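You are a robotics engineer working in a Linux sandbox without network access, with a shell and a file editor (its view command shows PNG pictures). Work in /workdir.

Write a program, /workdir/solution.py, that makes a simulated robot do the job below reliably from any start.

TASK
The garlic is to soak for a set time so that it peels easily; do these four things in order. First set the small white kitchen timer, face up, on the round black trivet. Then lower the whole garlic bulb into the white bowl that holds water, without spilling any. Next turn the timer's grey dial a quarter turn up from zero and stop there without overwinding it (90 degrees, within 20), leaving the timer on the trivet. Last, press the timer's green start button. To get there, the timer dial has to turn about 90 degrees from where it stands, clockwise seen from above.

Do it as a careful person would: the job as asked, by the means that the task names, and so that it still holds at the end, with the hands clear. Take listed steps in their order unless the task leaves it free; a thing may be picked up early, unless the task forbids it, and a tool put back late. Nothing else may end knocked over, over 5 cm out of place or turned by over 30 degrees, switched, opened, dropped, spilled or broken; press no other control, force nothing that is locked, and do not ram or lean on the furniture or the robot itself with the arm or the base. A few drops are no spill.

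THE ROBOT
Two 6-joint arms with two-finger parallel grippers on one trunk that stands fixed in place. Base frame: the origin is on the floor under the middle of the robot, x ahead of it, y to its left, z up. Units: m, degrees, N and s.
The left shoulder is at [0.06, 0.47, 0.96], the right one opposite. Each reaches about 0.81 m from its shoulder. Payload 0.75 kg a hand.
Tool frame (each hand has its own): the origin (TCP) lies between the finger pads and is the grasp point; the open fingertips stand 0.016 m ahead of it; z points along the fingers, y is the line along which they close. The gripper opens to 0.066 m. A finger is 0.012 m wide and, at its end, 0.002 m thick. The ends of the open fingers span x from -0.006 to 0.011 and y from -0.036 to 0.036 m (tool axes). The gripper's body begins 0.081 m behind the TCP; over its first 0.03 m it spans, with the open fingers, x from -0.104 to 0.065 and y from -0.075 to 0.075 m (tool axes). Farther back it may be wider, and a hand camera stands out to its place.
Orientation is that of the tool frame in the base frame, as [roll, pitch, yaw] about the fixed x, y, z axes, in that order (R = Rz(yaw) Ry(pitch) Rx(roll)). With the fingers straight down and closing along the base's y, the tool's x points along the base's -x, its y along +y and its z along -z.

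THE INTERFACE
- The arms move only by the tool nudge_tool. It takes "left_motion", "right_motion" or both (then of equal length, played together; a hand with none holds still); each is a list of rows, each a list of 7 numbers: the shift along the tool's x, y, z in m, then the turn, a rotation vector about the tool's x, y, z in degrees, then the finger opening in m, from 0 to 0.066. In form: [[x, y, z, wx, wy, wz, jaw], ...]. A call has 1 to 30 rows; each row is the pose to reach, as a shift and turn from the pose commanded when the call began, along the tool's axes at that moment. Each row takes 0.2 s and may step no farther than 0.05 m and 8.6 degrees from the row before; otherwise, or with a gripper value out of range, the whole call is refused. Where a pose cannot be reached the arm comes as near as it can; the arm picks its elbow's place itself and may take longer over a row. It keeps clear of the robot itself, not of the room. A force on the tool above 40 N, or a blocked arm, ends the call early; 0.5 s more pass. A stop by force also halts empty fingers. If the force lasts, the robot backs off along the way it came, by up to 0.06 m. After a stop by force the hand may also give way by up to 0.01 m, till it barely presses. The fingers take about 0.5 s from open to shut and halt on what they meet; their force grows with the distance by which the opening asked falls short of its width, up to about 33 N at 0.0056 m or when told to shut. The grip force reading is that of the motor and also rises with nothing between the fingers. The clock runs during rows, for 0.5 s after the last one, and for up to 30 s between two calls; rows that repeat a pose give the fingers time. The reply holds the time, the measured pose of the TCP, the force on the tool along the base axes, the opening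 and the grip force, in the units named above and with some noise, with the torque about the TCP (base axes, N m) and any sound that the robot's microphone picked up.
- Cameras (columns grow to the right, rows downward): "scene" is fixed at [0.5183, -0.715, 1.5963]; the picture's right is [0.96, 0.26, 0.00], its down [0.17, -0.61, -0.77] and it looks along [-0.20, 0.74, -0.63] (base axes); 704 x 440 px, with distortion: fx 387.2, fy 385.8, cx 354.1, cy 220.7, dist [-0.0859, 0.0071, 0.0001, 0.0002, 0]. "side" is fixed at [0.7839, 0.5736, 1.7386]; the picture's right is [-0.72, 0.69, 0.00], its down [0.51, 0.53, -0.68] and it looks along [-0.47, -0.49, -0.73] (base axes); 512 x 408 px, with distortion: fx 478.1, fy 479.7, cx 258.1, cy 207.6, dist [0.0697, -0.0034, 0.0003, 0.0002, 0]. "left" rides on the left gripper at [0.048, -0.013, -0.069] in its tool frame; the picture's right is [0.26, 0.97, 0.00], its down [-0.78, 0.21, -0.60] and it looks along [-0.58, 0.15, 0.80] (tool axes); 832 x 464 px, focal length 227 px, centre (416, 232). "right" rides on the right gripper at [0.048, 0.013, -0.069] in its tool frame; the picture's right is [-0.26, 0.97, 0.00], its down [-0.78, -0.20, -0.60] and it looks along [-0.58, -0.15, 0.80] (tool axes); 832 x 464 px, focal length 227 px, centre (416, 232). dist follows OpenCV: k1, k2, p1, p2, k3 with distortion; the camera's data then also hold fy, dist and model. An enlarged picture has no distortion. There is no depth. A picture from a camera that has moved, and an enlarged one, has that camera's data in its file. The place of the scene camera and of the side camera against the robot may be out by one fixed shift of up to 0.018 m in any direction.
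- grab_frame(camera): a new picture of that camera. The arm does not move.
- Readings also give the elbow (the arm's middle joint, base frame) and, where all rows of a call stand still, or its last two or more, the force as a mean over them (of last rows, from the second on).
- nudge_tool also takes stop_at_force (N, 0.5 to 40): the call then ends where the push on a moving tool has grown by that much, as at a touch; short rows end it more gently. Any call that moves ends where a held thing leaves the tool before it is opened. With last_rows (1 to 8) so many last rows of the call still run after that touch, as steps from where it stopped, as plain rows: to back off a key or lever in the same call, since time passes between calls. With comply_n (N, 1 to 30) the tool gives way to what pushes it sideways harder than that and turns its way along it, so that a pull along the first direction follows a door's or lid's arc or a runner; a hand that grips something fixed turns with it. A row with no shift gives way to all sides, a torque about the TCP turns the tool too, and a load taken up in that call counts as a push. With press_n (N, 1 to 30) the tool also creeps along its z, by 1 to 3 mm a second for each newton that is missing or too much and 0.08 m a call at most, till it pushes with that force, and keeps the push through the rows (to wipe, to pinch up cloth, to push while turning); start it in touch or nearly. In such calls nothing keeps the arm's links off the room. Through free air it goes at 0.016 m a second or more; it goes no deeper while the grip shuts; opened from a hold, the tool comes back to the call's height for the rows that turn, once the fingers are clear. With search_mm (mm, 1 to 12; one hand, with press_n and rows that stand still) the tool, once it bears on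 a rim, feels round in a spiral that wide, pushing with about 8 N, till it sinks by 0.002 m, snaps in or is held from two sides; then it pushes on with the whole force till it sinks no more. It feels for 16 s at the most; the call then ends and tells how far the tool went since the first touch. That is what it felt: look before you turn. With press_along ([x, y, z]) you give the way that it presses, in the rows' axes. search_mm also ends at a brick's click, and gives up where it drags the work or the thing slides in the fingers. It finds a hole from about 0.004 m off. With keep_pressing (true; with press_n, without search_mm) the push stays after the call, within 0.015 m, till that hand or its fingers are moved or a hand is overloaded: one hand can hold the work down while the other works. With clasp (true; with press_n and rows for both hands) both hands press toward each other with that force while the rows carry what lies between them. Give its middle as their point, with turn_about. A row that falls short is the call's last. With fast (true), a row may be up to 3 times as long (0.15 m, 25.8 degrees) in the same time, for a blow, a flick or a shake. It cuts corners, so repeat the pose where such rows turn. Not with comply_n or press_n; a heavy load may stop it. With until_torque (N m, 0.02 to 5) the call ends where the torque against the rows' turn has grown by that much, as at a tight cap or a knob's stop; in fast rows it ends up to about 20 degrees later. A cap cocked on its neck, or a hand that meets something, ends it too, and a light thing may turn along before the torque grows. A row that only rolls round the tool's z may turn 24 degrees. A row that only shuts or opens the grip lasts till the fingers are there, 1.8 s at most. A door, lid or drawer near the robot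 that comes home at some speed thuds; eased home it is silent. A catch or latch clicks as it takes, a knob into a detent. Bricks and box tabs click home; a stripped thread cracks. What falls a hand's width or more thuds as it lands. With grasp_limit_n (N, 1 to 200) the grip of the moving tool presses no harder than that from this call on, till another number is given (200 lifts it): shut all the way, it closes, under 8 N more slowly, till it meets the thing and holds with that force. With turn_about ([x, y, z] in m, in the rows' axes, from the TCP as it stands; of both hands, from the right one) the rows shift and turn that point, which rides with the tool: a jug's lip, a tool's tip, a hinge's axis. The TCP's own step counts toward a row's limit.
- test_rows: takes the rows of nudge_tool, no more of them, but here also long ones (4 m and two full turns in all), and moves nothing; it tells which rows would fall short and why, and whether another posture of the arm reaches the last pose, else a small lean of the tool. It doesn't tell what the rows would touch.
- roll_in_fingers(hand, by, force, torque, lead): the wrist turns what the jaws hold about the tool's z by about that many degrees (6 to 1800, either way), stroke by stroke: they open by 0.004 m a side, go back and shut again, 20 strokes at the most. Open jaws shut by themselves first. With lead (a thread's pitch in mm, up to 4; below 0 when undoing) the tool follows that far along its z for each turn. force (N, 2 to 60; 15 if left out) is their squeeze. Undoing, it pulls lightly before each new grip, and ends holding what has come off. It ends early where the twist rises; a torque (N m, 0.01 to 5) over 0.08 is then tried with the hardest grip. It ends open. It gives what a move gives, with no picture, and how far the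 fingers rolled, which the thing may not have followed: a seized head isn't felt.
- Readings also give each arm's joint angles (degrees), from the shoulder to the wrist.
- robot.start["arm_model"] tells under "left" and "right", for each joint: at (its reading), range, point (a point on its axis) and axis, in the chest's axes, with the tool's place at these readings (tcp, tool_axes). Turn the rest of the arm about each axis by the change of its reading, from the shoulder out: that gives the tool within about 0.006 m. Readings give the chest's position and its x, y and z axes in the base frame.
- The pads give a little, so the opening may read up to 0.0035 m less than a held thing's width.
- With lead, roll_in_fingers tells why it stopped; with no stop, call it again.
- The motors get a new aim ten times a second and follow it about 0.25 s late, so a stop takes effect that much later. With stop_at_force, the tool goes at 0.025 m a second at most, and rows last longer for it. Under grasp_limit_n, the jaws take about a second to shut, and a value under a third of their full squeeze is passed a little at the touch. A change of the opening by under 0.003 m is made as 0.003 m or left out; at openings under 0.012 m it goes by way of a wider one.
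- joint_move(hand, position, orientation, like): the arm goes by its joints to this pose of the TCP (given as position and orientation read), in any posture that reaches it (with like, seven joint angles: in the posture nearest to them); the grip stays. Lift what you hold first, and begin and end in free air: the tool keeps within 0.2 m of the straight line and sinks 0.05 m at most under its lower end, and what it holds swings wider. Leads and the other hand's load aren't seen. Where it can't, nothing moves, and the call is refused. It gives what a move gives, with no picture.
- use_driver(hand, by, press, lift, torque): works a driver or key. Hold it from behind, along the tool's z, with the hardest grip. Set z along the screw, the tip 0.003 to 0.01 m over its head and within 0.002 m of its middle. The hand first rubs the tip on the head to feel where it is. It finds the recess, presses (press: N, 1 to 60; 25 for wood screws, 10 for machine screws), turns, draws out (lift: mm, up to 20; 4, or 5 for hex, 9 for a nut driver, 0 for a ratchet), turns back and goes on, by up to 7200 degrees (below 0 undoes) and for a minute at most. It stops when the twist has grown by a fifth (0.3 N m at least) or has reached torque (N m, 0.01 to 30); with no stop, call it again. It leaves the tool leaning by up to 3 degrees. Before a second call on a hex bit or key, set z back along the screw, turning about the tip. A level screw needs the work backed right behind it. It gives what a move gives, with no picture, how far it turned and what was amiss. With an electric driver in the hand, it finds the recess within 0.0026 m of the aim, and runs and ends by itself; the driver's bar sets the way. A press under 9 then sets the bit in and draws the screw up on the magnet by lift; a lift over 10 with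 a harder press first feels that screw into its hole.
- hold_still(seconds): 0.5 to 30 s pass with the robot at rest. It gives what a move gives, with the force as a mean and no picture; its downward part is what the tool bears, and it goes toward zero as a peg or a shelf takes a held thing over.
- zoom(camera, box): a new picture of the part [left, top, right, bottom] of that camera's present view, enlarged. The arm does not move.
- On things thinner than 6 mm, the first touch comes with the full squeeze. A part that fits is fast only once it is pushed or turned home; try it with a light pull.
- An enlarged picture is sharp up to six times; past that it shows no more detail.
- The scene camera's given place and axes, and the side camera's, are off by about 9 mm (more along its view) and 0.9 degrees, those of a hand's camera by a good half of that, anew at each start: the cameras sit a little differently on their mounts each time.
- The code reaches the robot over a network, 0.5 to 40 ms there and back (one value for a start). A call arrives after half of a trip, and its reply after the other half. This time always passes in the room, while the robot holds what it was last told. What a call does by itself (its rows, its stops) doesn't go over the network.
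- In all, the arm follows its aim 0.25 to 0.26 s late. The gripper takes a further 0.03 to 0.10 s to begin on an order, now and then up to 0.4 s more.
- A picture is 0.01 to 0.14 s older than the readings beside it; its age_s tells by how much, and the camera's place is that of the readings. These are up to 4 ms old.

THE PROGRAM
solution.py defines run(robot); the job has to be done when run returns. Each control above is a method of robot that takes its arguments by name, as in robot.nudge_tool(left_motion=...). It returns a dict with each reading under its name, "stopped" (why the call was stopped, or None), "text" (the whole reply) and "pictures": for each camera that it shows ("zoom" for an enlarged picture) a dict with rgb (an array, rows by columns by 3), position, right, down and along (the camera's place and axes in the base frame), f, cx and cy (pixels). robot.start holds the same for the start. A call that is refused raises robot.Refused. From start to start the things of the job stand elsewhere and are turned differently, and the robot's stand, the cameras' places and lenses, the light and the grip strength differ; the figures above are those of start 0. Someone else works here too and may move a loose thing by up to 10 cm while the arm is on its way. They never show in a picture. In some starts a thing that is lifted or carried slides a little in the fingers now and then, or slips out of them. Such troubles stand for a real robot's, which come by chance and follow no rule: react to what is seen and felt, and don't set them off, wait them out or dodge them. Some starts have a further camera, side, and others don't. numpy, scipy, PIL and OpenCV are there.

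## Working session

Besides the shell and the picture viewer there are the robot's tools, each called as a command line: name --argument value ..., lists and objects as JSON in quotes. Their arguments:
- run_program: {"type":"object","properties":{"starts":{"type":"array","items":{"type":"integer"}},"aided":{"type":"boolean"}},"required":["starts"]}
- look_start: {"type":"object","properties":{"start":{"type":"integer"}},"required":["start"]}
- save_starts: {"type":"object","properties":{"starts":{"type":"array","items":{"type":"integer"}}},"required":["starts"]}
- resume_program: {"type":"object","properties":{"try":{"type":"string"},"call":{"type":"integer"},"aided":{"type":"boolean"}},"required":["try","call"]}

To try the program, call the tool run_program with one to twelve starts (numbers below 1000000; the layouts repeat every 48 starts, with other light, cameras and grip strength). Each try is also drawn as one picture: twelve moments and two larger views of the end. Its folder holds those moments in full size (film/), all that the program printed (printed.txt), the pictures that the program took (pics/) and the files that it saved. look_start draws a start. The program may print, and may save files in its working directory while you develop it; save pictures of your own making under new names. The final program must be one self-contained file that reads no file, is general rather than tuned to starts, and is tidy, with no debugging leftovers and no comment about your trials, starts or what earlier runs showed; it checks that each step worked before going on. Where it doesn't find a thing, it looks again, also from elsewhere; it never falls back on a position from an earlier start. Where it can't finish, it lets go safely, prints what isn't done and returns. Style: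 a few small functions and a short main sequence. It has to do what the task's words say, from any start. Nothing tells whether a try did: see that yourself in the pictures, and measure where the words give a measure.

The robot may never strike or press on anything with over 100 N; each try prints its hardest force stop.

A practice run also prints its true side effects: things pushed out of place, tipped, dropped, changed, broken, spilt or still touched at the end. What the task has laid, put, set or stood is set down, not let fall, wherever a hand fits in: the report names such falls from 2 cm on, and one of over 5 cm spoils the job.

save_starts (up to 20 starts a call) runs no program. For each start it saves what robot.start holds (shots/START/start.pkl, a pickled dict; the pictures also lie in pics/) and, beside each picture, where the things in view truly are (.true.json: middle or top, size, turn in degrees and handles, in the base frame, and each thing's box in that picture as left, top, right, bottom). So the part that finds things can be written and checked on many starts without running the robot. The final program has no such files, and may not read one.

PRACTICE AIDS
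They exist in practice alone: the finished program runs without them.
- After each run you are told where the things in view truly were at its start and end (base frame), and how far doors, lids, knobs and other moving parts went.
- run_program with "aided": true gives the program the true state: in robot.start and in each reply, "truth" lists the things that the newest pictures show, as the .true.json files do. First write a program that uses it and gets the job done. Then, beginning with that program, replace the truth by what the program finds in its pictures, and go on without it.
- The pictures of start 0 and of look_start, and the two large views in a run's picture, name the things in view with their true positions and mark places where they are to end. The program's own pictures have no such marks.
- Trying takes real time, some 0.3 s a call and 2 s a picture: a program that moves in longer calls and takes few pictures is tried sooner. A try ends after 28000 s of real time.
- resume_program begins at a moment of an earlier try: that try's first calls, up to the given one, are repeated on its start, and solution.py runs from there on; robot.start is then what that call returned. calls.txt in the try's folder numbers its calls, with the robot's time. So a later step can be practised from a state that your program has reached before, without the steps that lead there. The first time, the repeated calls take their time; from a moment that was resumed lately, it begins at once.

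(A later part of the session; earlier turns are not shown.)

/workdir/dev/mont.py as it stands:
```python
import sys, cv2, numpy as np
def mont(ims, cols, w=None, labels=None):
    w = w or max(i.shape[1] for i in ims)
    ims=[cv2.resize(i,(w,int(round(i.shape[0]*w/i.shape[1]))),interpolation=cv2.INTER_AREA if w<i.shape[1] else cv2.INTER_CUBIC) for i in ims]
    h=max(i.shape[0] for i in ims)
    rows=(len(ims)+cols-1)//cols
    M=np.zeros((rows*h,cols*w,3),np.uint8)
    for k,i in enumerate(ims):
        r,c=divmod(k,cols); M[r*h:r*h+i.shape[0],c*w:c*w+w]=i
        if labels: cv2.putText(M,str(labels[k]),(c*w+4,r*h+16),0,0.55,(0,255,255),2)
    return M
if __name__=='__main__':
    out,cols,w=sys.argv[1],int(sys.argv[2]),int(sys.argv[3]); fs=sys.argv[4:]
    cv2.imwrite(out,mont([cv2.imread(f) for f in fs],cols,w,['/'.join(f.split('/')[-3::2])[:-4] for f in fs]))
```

View /workdir/pics/m1.png

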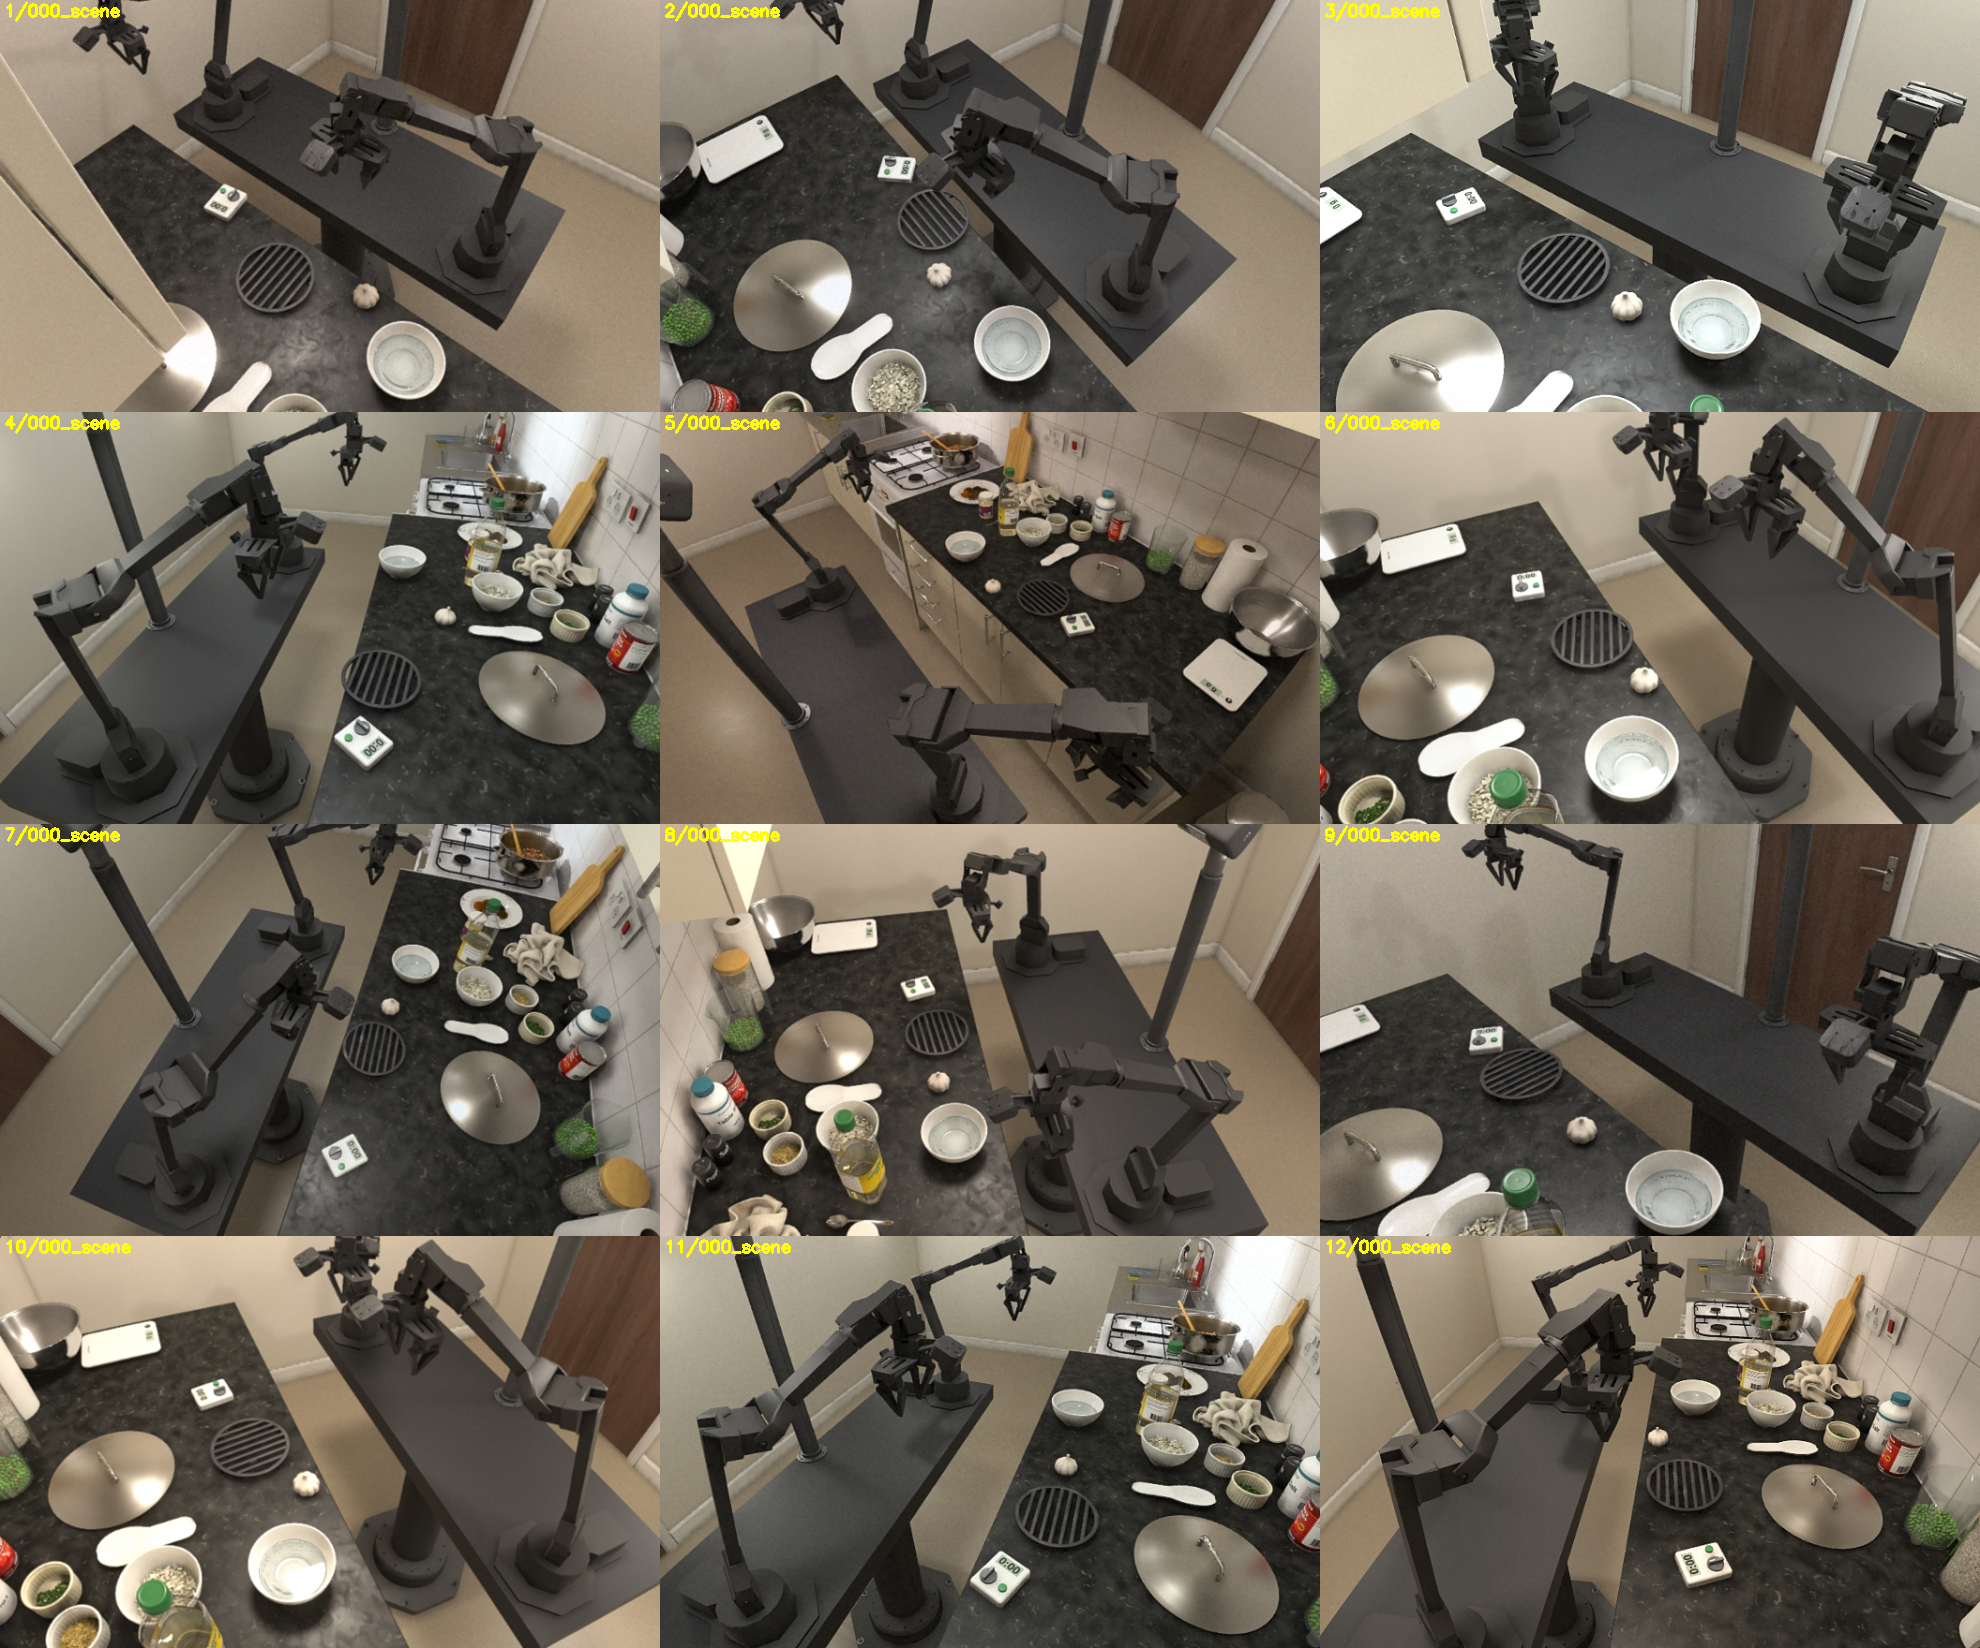

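```bash
cd /workdir; cat > solution.py <<'E'
import numpy as np, pickle
from scipy.spatial.transform import Rotation as Rot

def pose(r, h):
    return np.array(r[h+'_position']), Rot.from_euler('xyz', r[h+'_orientation'], degrees=True).as_matrix()
def down(yaw):
    return Rot.from_euler('z', yaw, degrees=True).as_matrix() @ np.diag([-1., 1, -1])
class A:
    def __init__(s, robot, h):
        s.robot, s.h, s.r, s.jaw = robot, h, robot.start, 0.066
    def go(s, p, R, jaw=None, step=0.03, hold=1, **kw):
        if jaw is not None: s.jaw = jaw
        p0, R0 = pose(s.r, s.h)
        d = R0.T @ (np.array(p) - p0); w = Rot.from_matrix(R0.T @ R).as_rotvec(degrees=True)
        n = int(max(1, np.ceil(np.linalg.norm(d)/step), np.ceil(np.linalg.norm(w)/8)))
        rows = [[*(d*k/n), *(w*k/n), s.jaw] for k in range(1, n+1)]
        rows += [rows[-1]]*hold
        s.r = s.robot.nudge_tool(**{s.h+'_motion': [[float(x) for x in r] for r in rows]}, **kw)
        p1, R1 = pose(s.r, s.h)
        print('go', np.round(p,4), 'err mm', np.round((p1-p)*1000,1), 'deg', np.round(Rot.from_matrix(R1@R.T).as_rotvec(degrees=True),2), 'F', s.r[s.h+'_contact_force'], 't', s.r['time'], s.r['stopped'], list(s.r.get('pictures',{})))
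def run(robot):
    T = {t['name']: t for t in robot.start['truth']} if isinstance(robot.start['truth'], list) else robot.start['truth']
    print(robot.start['truth'])
    a = A(robot, 'right')
    d = np.array(T['timer dial']['centre'])
    b = T['kitchen timer']['box']
    for z in (0.15, 0.08, 0.04):
        for k in range(3):
            a.go(d+[0,0,z], down(0))
        robot.grab_frame(camera='right')
    print(a.r['text']); print(a.r.keys())
    z = robot.zoom(camera='right', box=[300, 130, 560, 330])
    print({k:v for k,v in z['pictures']['zoom'].items() if k!='rgb'}, z['pictures']['zoom']['rgb'].shape, z['text'])
    for j in (0.04, 0.02, 0.0):
        a.go(d+[0,0,0.04], down(0), jaw=j, hold=3)
        robot.grab_frame(camera='right')
    z = robot.zoom(camera='scene', box=[330, 300, 430, 390])
    print({k:v for k,v in z['pictures']['zoom'].items() if k!='rgb'}, z['pictures']['zoom']['rgb'].shape)
    z = robot.zoom(camera='side', box=[60, 110, 150, 190])
E
```

```text
(no output)
```

run_program --starts '[0]' --aided true

```text
start 0: the program crashed; ended at 0 s after 0 calls; force stops 0; side effects: none; picture: runs/003_start0/film.png
truly, at the start (base frame, m): kitchen timer middle [0.45, -0.337, 0.931], turned -65.0 degrees; trivet middle [0.508, -0.102, 0.929], turned 77.0 degrees; garlic bulb middle [0.507, 0.116, 0.946], turned 103.0 degrees; cereal bowl middle [0.519, 0.36, 0.954], turned -153.0 degrees; timer dial middle [0.428, -0.332, 0.948], turned to 0.0 degrees (shut 0.0, open 300.0); timer start button middle [0.441, -0.364, 0.945], slid to -0.0 (shut 0.0, open 0.002); lid middle [0.705, 0.37, 1.187], turned -120.0 degrees; jar lid middle [0.705, 0.525, 1.02], turned -130.0 degrees; sunflower oil bottle middle [0.705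, 0.37, 1.056], turned -120.0 degrees
truly, at the end (base frame, m): kitchen timer middle [0.45, -0.337, 0.931], turned -65.0 degrees; trivet middle [0.508, -0.102, 0.929], turned 77.0 degrees; garlic bulb middle [0.507, 0.116, 0.946], turned 103.0 degrees; cereal bowl middle [0.519, 0.36, 0.954], turned -153.0 degrees; timer dial middle [0.428, -0.332, 0.948], turned to 0.0 degrees (shut 0.0, open 300.0); timer start button middle [0.441, -0.364, 0.945], slid to -0.0 (shut 0.0, open 0.002); lid middle [0.705, 0.37, 1.187], turned -120.0 degrees; jar lid middle [0.705, 0.525, 1.02], turned -130.0 degrees; sunflower oil bottle middle [0.705, 0.37, 1.056], turned -120.0 degrees
truly, parts that move: timer dial turns from 0 (shut) to 300 (open) degrees: 0 at the start, 0 to 0 on the way, 0 at the end; timer start button slides from 0 (shut) to 2 (open) mm: -0 at the start, -0 to -0 on the way, -0 at the end
[{'name': 'kitchen timer', 'centre': [0.45, -0.337, 0.931], 'size': [0.075, 0.09, 0.022], 'yaw': -65.0, 'tilt': 0, 'foot_top_z': [0.92, 0.942]}, {'name': 'trivet', 'centre': [0.508, -0.102, 0.929], 'size': [0.18, 0.18, 0.018], 'yaw': 77.0, 'tilt': 0, 'foot_top_z': [0.92, 0.938]}, {'name': 'garlic bulb', 'centre': [0.507, 0.116, 0.946], 'size': [0.056, 0.056, 0.051], 'yaw': 103.0, 'tilt': 0, 'foot_top_z': [0.92, 0.971]}, {'name': 'cereal bowl', 'centre': [0.519, 0.36, 0.954], 'size': [0.15, 0.148, 0.068], 'yaw': -153.0, 'tilt': 0, 'foot_top_z': [0.92, 0.988]}, {'name': 'timer dial', 'centre': [0.428, -0.332, 0.948], 'handles': [[0.428, -0.332, 0.953]], 'moves': 'turns', 'axis': [0.0, 0.0, -1.0], 'pivot': [0.428, -0.332, 0.942], 'now': 0.0, 'shut_open': [0.0, 300.0]}, {'name': 'timer start button', 'centre': [0.441, -0.364, 0.945], 'moves': 'slides', 'axis': [0.0, 0.0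, -1.0], 'now': -0.0, 'shut_open': [0.0, 0.002]}, {'name': 'lid', 'centre': [0.705, 0.37, 1.187], 'size': [0.037, 0.037, 0.018], 'yaw': -120.0, 'tilt': 0, 'foot_top_z': [1.178, 1.196]}, {'name': 'jar lid', 'centre': [0.705, 0.525, 1.02], 'size': [0.059, 0.058, 0.012], 'yaw': -130.0, 'tilt': 0, 'foot_top_z': [1.014, 1.026]}, {'name': 'sunflower oil bottle', 'centre': [0.705, 0.37, 1.056], 'size': [0.08, 0.08, 0.273], 'yaw': -120.0, 'tilt': 0, 'foot_top_z': [0.92, 1.193]}]
Traceback (most recent call last):
  File "solution.py", line 26, in run
    b = T['kitchen timer']['box']
        ~~~~~~~~~~~~~~~~~~^^^^^^^
KeyError: 'box'
```

```bash
cd /workdir; sed -i "/\['box'\]/d; /print(robot.start\['truth'\])/d" solution.py
```

```text
(no output)
```

run_program --starts '[0]' --aided true

```text
start 0: the program ran to its end; ended at 14 s after 21 calls; force stops 0; side effects: none; picture: runs/004_start0/film.png
truly, at the start (base frame, m): kitchen timer middle [0.45, -0.337, 0.931], turned -65.0 degrees; trivet middle [0.508, -0.102, 0.929], turned 77.0 degrees; garlic bulb middle [0.507, 0.116, 0.946], turned 103.0 degrees; cereal bowl middle [0.519, 0.36, 0.954], turned -153.0 degrees; timer dial middle [0.428, -0.332, 0.948], turned to 0.0 degrees (shut 0.0, open 300.0); timer start button middle [0.441, -0.364, 0.945], slid to -0.0 (shut 0.0, open 0.002); lid middle [0.705, 0.37, 1.187], turned -120.0 degrees; jar lid middle [0.705, 0.525, 1.02], turned -130.0 degrees; sunflower oil bottle middle [0.705, 0.37, 1.056], turned -120.0 degrees
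truly, at the end (base frame, m): kitchen timer middle [0.485, -0.398, 0.931], turned -68.0 degrees; trivet middle [0.508, -0.102, 0.929], turned 77.0 degrees; garlic bulb middle [0.507, 0.116, 0.946], turned 103.0 degrees; cereal bowl middle [0.519, 0.36, 0.954], turned -153.0 degrees; timer dial middle [0.464, -0.392, 0.948], turned to 0.0 degrees (shut 0.0, open 300.0); timer start button middle [0.475, -0.425, 0.945], slid to -0.0 (shut 0.0, open 0.002); lid middle [0.705, 0.37, 1.187], turned -120.0 degrees; jar lid middle [0.705, 0.525, 1.02], turned -130.0 degrees; sunflower oil bottle middle [0.705, 0.37, 1.056], turned -120.0 degrees
truly, parts that move: timer dial turns from 0 (shut) to 300 (open) degrees: 0 at the start, 0 to 0 on the way, 0 at the end; timer start button slides from 0 (shut) to 2 (open) mm: -0 at the start, -0 to -0 on the way, -0 at the end; kitchen scale tare button slides from 0 (shut) to 2 (open) mm: -0 at the start, -0 to -0 on the way, -0 at the end
 [ 0.3  0.4 -4. ] deg [-0.2  0.5  0. ] F [18.2, 6.9, 5.2] t 7.2 None []
go [ 0.428 -0.332  0.988] err mm [ 0.2 -0.1  4.4] deg [ 0.1 -0.9  0. ] F [12.2, 5.6, 4.3] t 8.4 None []
go [ 0.428 -0.332  0.988] err mm [-0.1  0.2  4.2] deg [ 0.4 -0.8  0. ] F [8.0, 2.9, 5.0] t 9.3 None []
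go [ 0.428 -0.332  0.988] err mm [-0.4  0.1  3.7] deg [ 0.4 -0.6  0. ] F [-5.9, -1.2, -0.6] t 10.2 None []
time: 10.2
left_position: [0.3005, 0.4697, 1.1784]
left_orientation: [179.8, -0.4, -180.0]
left_contact_force: [-1.6, 0.4, -1.4]
left_wrist_torque: [-0.06, -0.2, -0.04]
left_finger_gap: 0.0661
left_finger_force: 0.0
left_joint angles: [0.2, -17.9, 0.0, 85.5, -0.2, 112.8, 0.1]
left_elbow: [0.0249, 0.4699, 1.2638]
right_position: [0.4276, -0.3319, 0.9917]
right_orientation: [179.6, 0.6, 180.0]
right_contact_force: [-5.9, -1.2, -0.6]
right_wrist_torque: [0.14, -0.4, 0.01]
right_finger_gap: 0.0661
right_finger_force: 0.0
right_joint angles: [20.5, 7.1, 0.0, 94.3, 0.1, 78.0, 20.4]
right_elbow: [0.1499, -0.4361, 1.2499]
right joints allow a turn about the tool's z of: [150.0, -190.0]
chest position: [-0.0001, 0.0001, 0.96]
chest axes: [[1.0, 0.0, 0.0], [0.0, 1.0, 0.0], [0.0, 0.0, 1.0]]
dict_keys(['stopped', 'text', 'time', 'left_position', 'left_orientation', 'left_contact_force', 'left_wrist_torque', 'left_finger_gap', 'left_finger_force', 'left_joint angles', 'left_elbow', 'right_position', 'right_orientation', 'right_contact_force', 'right_wrist_torque', 'right_finger_gap', 'right_finger_force', 'right_joint angles', 'right_elbow', "right joints allow a turn about the tool's z of", 'chest position', 'chest axes', 'truth', 'pictures'])
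{'position': array([ 0.3782, -0.3195,  1.06  ]), 'right': array([0.2543, 0.9671, 0.0074]), 'down': array([ 0.7703, -0.2072,  0.6031]), 'along': array([ 0.5848, -0.1477, -0.7976]), 'f': 526.0, 'cx': 383.5, 'cy': 236.6, 'age_s': 0.13} (464, 832, 3) 2.32 times; it has an f, cx and cy of its own
go [ 0.428 -0.332  0.988] err mm [-1.  -0.4 -1.2] deg [0.  0.3 0. ] F [-10.1, -3.3, -2.9] t 11.7 None []
go [ 0.428 -0.332  0.988] err mm [-0.9 -0.4 -1.3] deg [ 0.   0.5 -0. ] F [-13.9, -5.1, -4.4] t 13.0 None []
go [ 0.428 -0.332  0.988] err mm [ 0.7 -0.5 -0.9] deg [-0.3 -0.   0. ] F [-1.0, -1.0, 1.2] t 14.4 None []
{'position': array([ 0.5183, -0.715 ,  1.5963]), 'right': array([0.9643, 0.2647, 0.    ]), 'down': array([ 0.1681, -0.6123, -0.7726]), 'along': array([-0.2045,  0.745 , -0.6349]), 'f': 1829.4, 'cx': 226.9, 'cy': -377.5, 'age_s': 0.104} (442, 704, 3)
```

```bash
cd /workdir; ls runs/004_start0 runs/004_start0/pics; head -9 runs/004_start0/printed.txt; cat runs/004_start0/calls.txt | cut -c1-200 | head -30
```

```text
runs/004_start0:
calls.txt
film
film.png
pics
printed.txt
solution.py

runs/004_start0/pics:
000_left.json
000_left.png
000_right.json
000_right.png
000_scene.json
000_scene.png
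000_side.json
000_side.png
004_right.json
004_right.png
009_right.json
009_right.png
013_right.json
013_right.png
014_zoom.json
014_zoom.png
017_right.json
017_right.png
019_right.json
019_right.png
021_right.json
021_right.png
022_zoom.json
022_zoom.png
023_zoom.json
023_zoom.png
go [ 0.428 -0.332  1.098] err mm [-1.5 -1.5  5.3] deg [ 0.5 -0.5 -0.1] F [2.9, 1.0, 8.0] t 2.2 None []
go [ 0.428 -0.332  1.098] err mm [ 1.  -0.6 -1.7] deg [ 0.3  0.1 -0.1] F [-2.5, -2.3, 3.0] t 3.1 None []
go [ 0.428 -0.332  1.098] err mm [ 0.7 -0.2 -1.8] deg [-0.1 -0.   0.2] F [-2.1, -1.6, -0.6] t 4.0 None []
go [ 0.428 -0.332  1.028] err mm [-0.1  1.3 -3. ] deg [-0.4  0.9  0.2] F [12.5, 3.4, 7.3] t 5.4 None []
go [ 0.428 -0.332  1.028] err mm [ 0.6  1.1 -3.9] deg [-0.2  0.8  0. ] F [14.8, 6.1, 5.4] t 6.3 None []
go [ 0.428 -0.332  1.028] err mm [ 0.3  0.4 -4. ] deg [-0.2  0.5  0. ] F [18.2, 6.9, 5.2] t 7.2 None []
go [ 0.428 -0.332  0.988] err mm [ 0.2 -0.1  4.4] deg [ 0.1 -0.9  0. ] F [12.2, 5.6, 4.3] t 8.4 None []
go [ 0.428 -0.332  0.988] err mm [-0.1  0.2  4.2] deg [ 0.4 -0.8  0. ] F [8.0, 2.9, 5.0] t 9.3 None []
go [ 0.428 -0.332  0.988] err mm [-0.4  0.1  3.7] deg [ 0.4 -0.6  0. ] F [-5.9, -1.2, -0.6] t 10.2 None []
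1 2.2 s nudge_tool
2 3.1 s nudge_tool
3 4.0 s nudge_tool
4 4.0 s grab_frame
5 5.4 s nudge_tool
6 6.3 s nudge_tool
7 7.2 s nudge_tool
8 7.3 s grab_frame
9 8.4 s nudge_tool
10 9.3 s nudge_tool
11 10.2 s nudge_tool
12 10.3 s grab_frame
13 10.3 s zoom
14 11.7 s nudge_tool
15 11.7 s grab_frame
16 13.0 s nudge_tool
17 13.0 s grab_frame
18 14.4 s nudge_tool
19 14.4 s grab_frame
20 14.4 s zoom
21 14.4 s zoom
```

View /workdir/runs/004_start0/film.png

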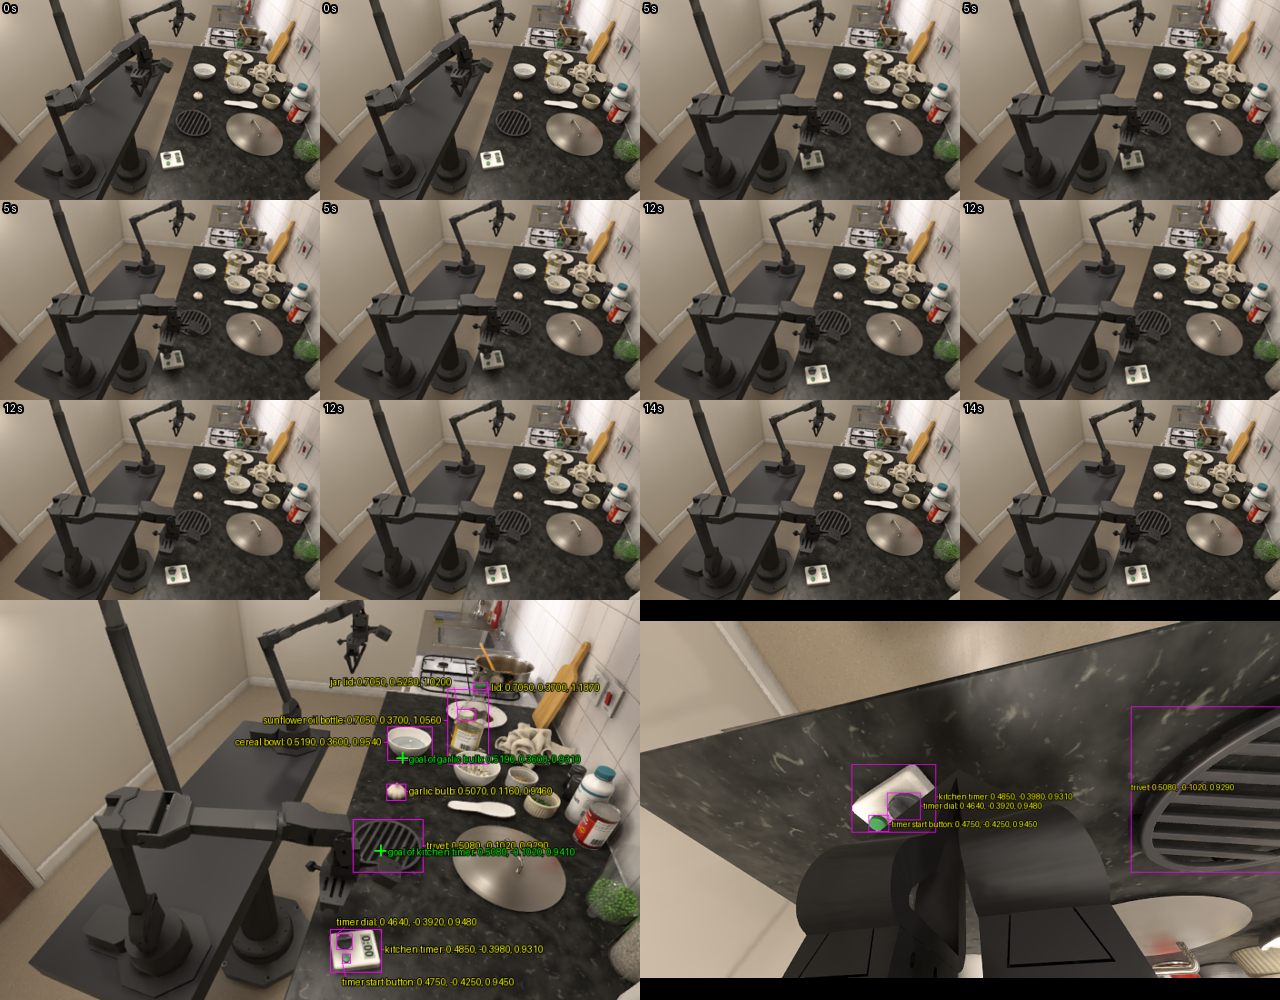

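```bash
cd /workdir; P=runs/004_start0/pics; python3 dev/mont.py pics/m1.png 2 832 $P/004_right.png $P/009_right.png $P/013_right.png $P/019_right.png $P/022_zoom.png $P/023_zoom.png
```

```text
(no output)
```

View /workdir/pics/m1.png

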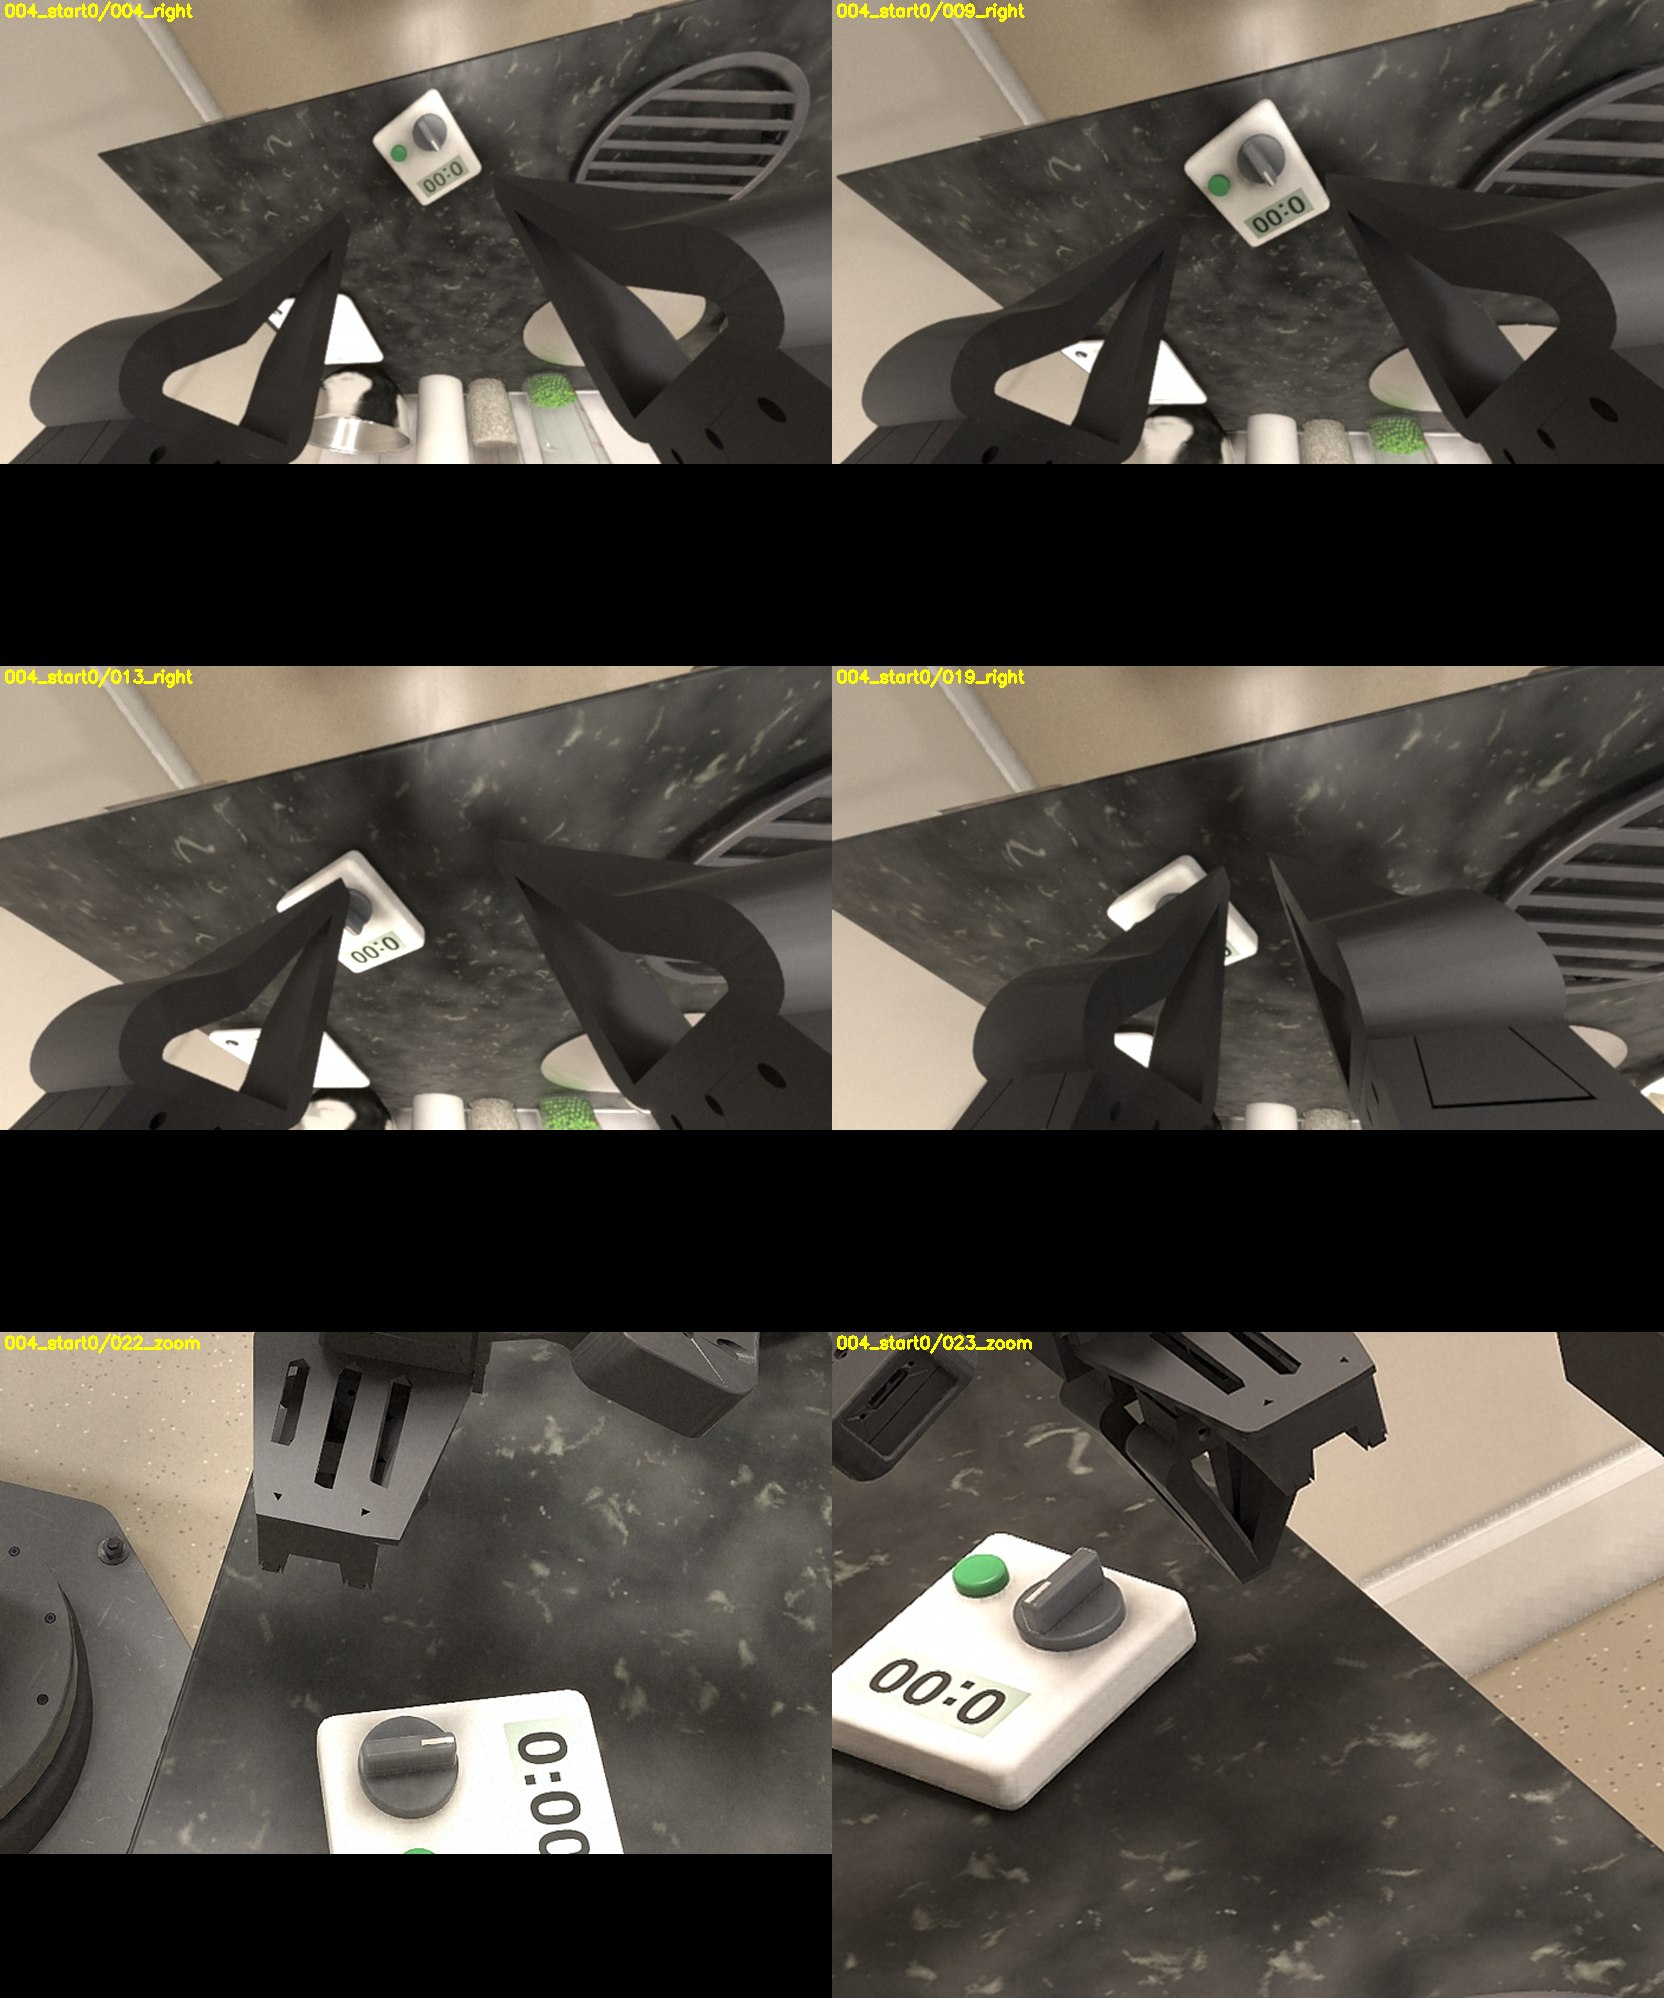

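```bash
cd /workdir; python3 - <<'E'
import sys; sys.path.insert(0,'dev')
import cv2, numpy as np, json, glob
from mont import mont
ims=[cv2.imread(f'shots/{s}/pics/000_{h}.png') for s in (1,2,5,9,15,24) for h in ('left','right')]
cv2.imwrite('pics/m1.png',mont(ims,3,600))
for s in range(36):
    T={}
    for f in glob.glob(f'shots/{s}/pics/*.true.json'):
        for t in json.load(open(f))['things']: T[t['name']]=t
    r=lambda n,y:round(float(np.hypot(T[n]['centre'][0]-.06,T[n]['centre'][1]-y)),2)
    print(s,*[f"{n[:9]} L{r(n,.47)} R{r(n,-.47)} |" for n in ('kitchen timer','trivet','garlic bulb','cereal bowl')])
E
```

```text
0 kitchen t L0.9 R0.41 | trivet L0.73 R0.58 | garlic bu L0.57 R0.74 | cereal bo L0.47 R0.95 |
1 kitchen t L0.66 R0.48 | trivet L0.52 R0.72 | garlic bu L0.34 R0.85 | cereal bo L0.39 R1.02 |
2 kitchen t L0.67 R0.43 | trivet L0.5 R0.6 | garlic bu L0.46 R0.75 | cereal bo L0.34 R0.95 |
3 kitchen t L0.87 R0.42 | trivet L0.61 R0.61 | garlic bu L0.5 R0.74 | cereal bo L0.38 R0.85 |
4 kitchen t L0.93 R0.45 | trivet L0.78 R0.54 | garlic bu L0.7 R0.81 | cereal bo L0.47 R0.91 |
5 kitchen t L0.96 R0.61 | trivet L0.83 R0.67 | garlic bu L0.66 R0.68 | cereal bo L0.56 R0.86 |
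6 kitchen t L0.95 R0.61 | trivet L0.72 R0.66 | garlic bu L0.58 R0.74 | cereal bo L0.59 R0.94 |
7 kitchen t L0.85 R0.4 | trivet L0.59 R0.6 | garlic bu L0.48 R0.74 | cereal bo L0.44 R0.91 |
8 kitchen t L0.85 R0.47 | trivet L0.66 R0.56 | garlic bu L0.54 R0.71 | cereal bo L0.43 R0.86 |
9 kitchen t L0.92 R0.48 | trivet L0.78 R0.56 | garlic bu L0.61 R0.72 | cereal bo L0.48 R0.91 |
10 kitchen t L0.87 R0.6 | trivet L0.68 R0.68 | garlic bu L0.52 R0.74 | cereal bo L0.52 R0.95 |
11 kitchen t L0.87 R0.47 | trivet L0.75 R0.62 | garlic bu L0.63 R0.73 | cereal bo L0.5 R0.91 |
12 kitchen t L0.86 R0.46 | trivet L0.66 R0.56 | garlic bu L0.47 R0.66 | cereal bo L0.44 R0.87 |
13 kitchen t L0.86 R0.4 | trivet L0.69 R0.54 | garlic bu L0.51 R0.62 | cereal bo L0.4 R0.83 |
14 kitchen t L0.89 R0.47 | trivet L0.59 R0.59 | garlic bu L0.51 R0.75 | cereal bo L0.44 R0.89 |
15 kitchen t L0.66 R0.46 | trivet L0.55 R0.66 | garlic bu L0.39 R0.73 | cereal bo L0.36 R0.87 |
16 kitchen t L0.74 R0.46 | trivet L0.55 R0.66 | garlic bu L0.49 R0.79 | cereal bo L0.37 R0.9 |
17 kitchen t L0.67 R0.47 | trivet L0.47 R0.69 | garlic bu L0.43 R0.88 | cereal bo L0.35 R1.06 |
18 kitchen t L0.85 R0.5 | trivet L0.64 R0.59 | garlic bu L0.52 R0.73 | cereal bo L0.47 R0.91 |
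19 kitchen t L0.75 R0.43 | trivet L0.61 R0.56 | garlic bu L0.5 R0.74 | cereal bo L0.38 R0.9 |
20 kitchen t L0.85 R0.42 | trivet L0.67 R0.55 | garlic bu L0.55 R0.76 | cereal bo L0.42 R0.87 |
21 kitchen t L0.91 R0.46 | trivet L0.69 R0.58 | garlic bu L0.58 R0.74 | cereal bo L0.4 R0.92 |
22 kitchen t L0.84 R0.46 | trivet L0.64 R0.58 | garlic bu L0.46 R0.7 | cereal bo L0.42 R0.9 |
23 kitchen t L0.8 R0.42 | trivet L0.65 R0.51 | garlic bu L0.59 R0.72 | cereal bo L0.42 R0.81 |
24 kitchen t L0.78 R0.4 | trivet L0.58 R0.5 | garlic bu L0.44 R0.65 | cereal bo L0.38 R0.81 |
25 kitchen t L0.86 R0.55 | trivet L0.65 R0.6 | garlic bu L0.51 R0.69 | cereal bo L0.49 R0.87 |
26 kitchen t L0.88 R0.43 | trivet L0.7 R0.54 | garlic bu L0.55 R0.63 | cereal bo L0.39 R0.87 |
27 kitchen t L0.84 R0.4 | trivet L0.6 R0.64 | garlic bu L0.4 R0.73 | cereal bo L0.4 R0.9 |
28 kitchen t L0.95 R0.57 | trivet L0.75 R0.6 | garlic bu L0.62 R0.69 | cereal bo L0.49 R0.84 |
29 kitchen t L0.83 R0.39 | trivet L0.69 R0.55 | garlic bu L0.54 R0.64 | cereal bo L0.47 R0.83 |
30 kitchen t L0.84 R0.42 | trivet L0.62 R0.65 | garlic bu L0.55 R0.8 | cereal bo L0.37 R0.87 |
31 kitchen t L0.86 R0.5 | trivet L0.68 R0.64 | garlic bu L0.58 R0.77 | cereal bo L0.5 R0.88 |
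32 kitchen t L0.96 R0.52 | trivet L0.69 R0.65 | garlic bu L0.52 R0.69 | cereal bo L0.52 R0.88 |
33 kitchen t L0.92 R0.54 | trivet L0.69 R0.65 | garlic bu L0.46 R0.72 | cereal bo L0.42 R0.89 |
34 kitchen t L0.88 R0.49 | trivet L0.66 R0.62 | garlic bu L0.5 R0.75 | cereal bo L0.44 R0.9 |
35 kitchen t L0.84 R0.43 | trivet L0.69 R0.56 | garlic bu L0.51 R0.63 | cereal bo L0.48 R0.82 |
```

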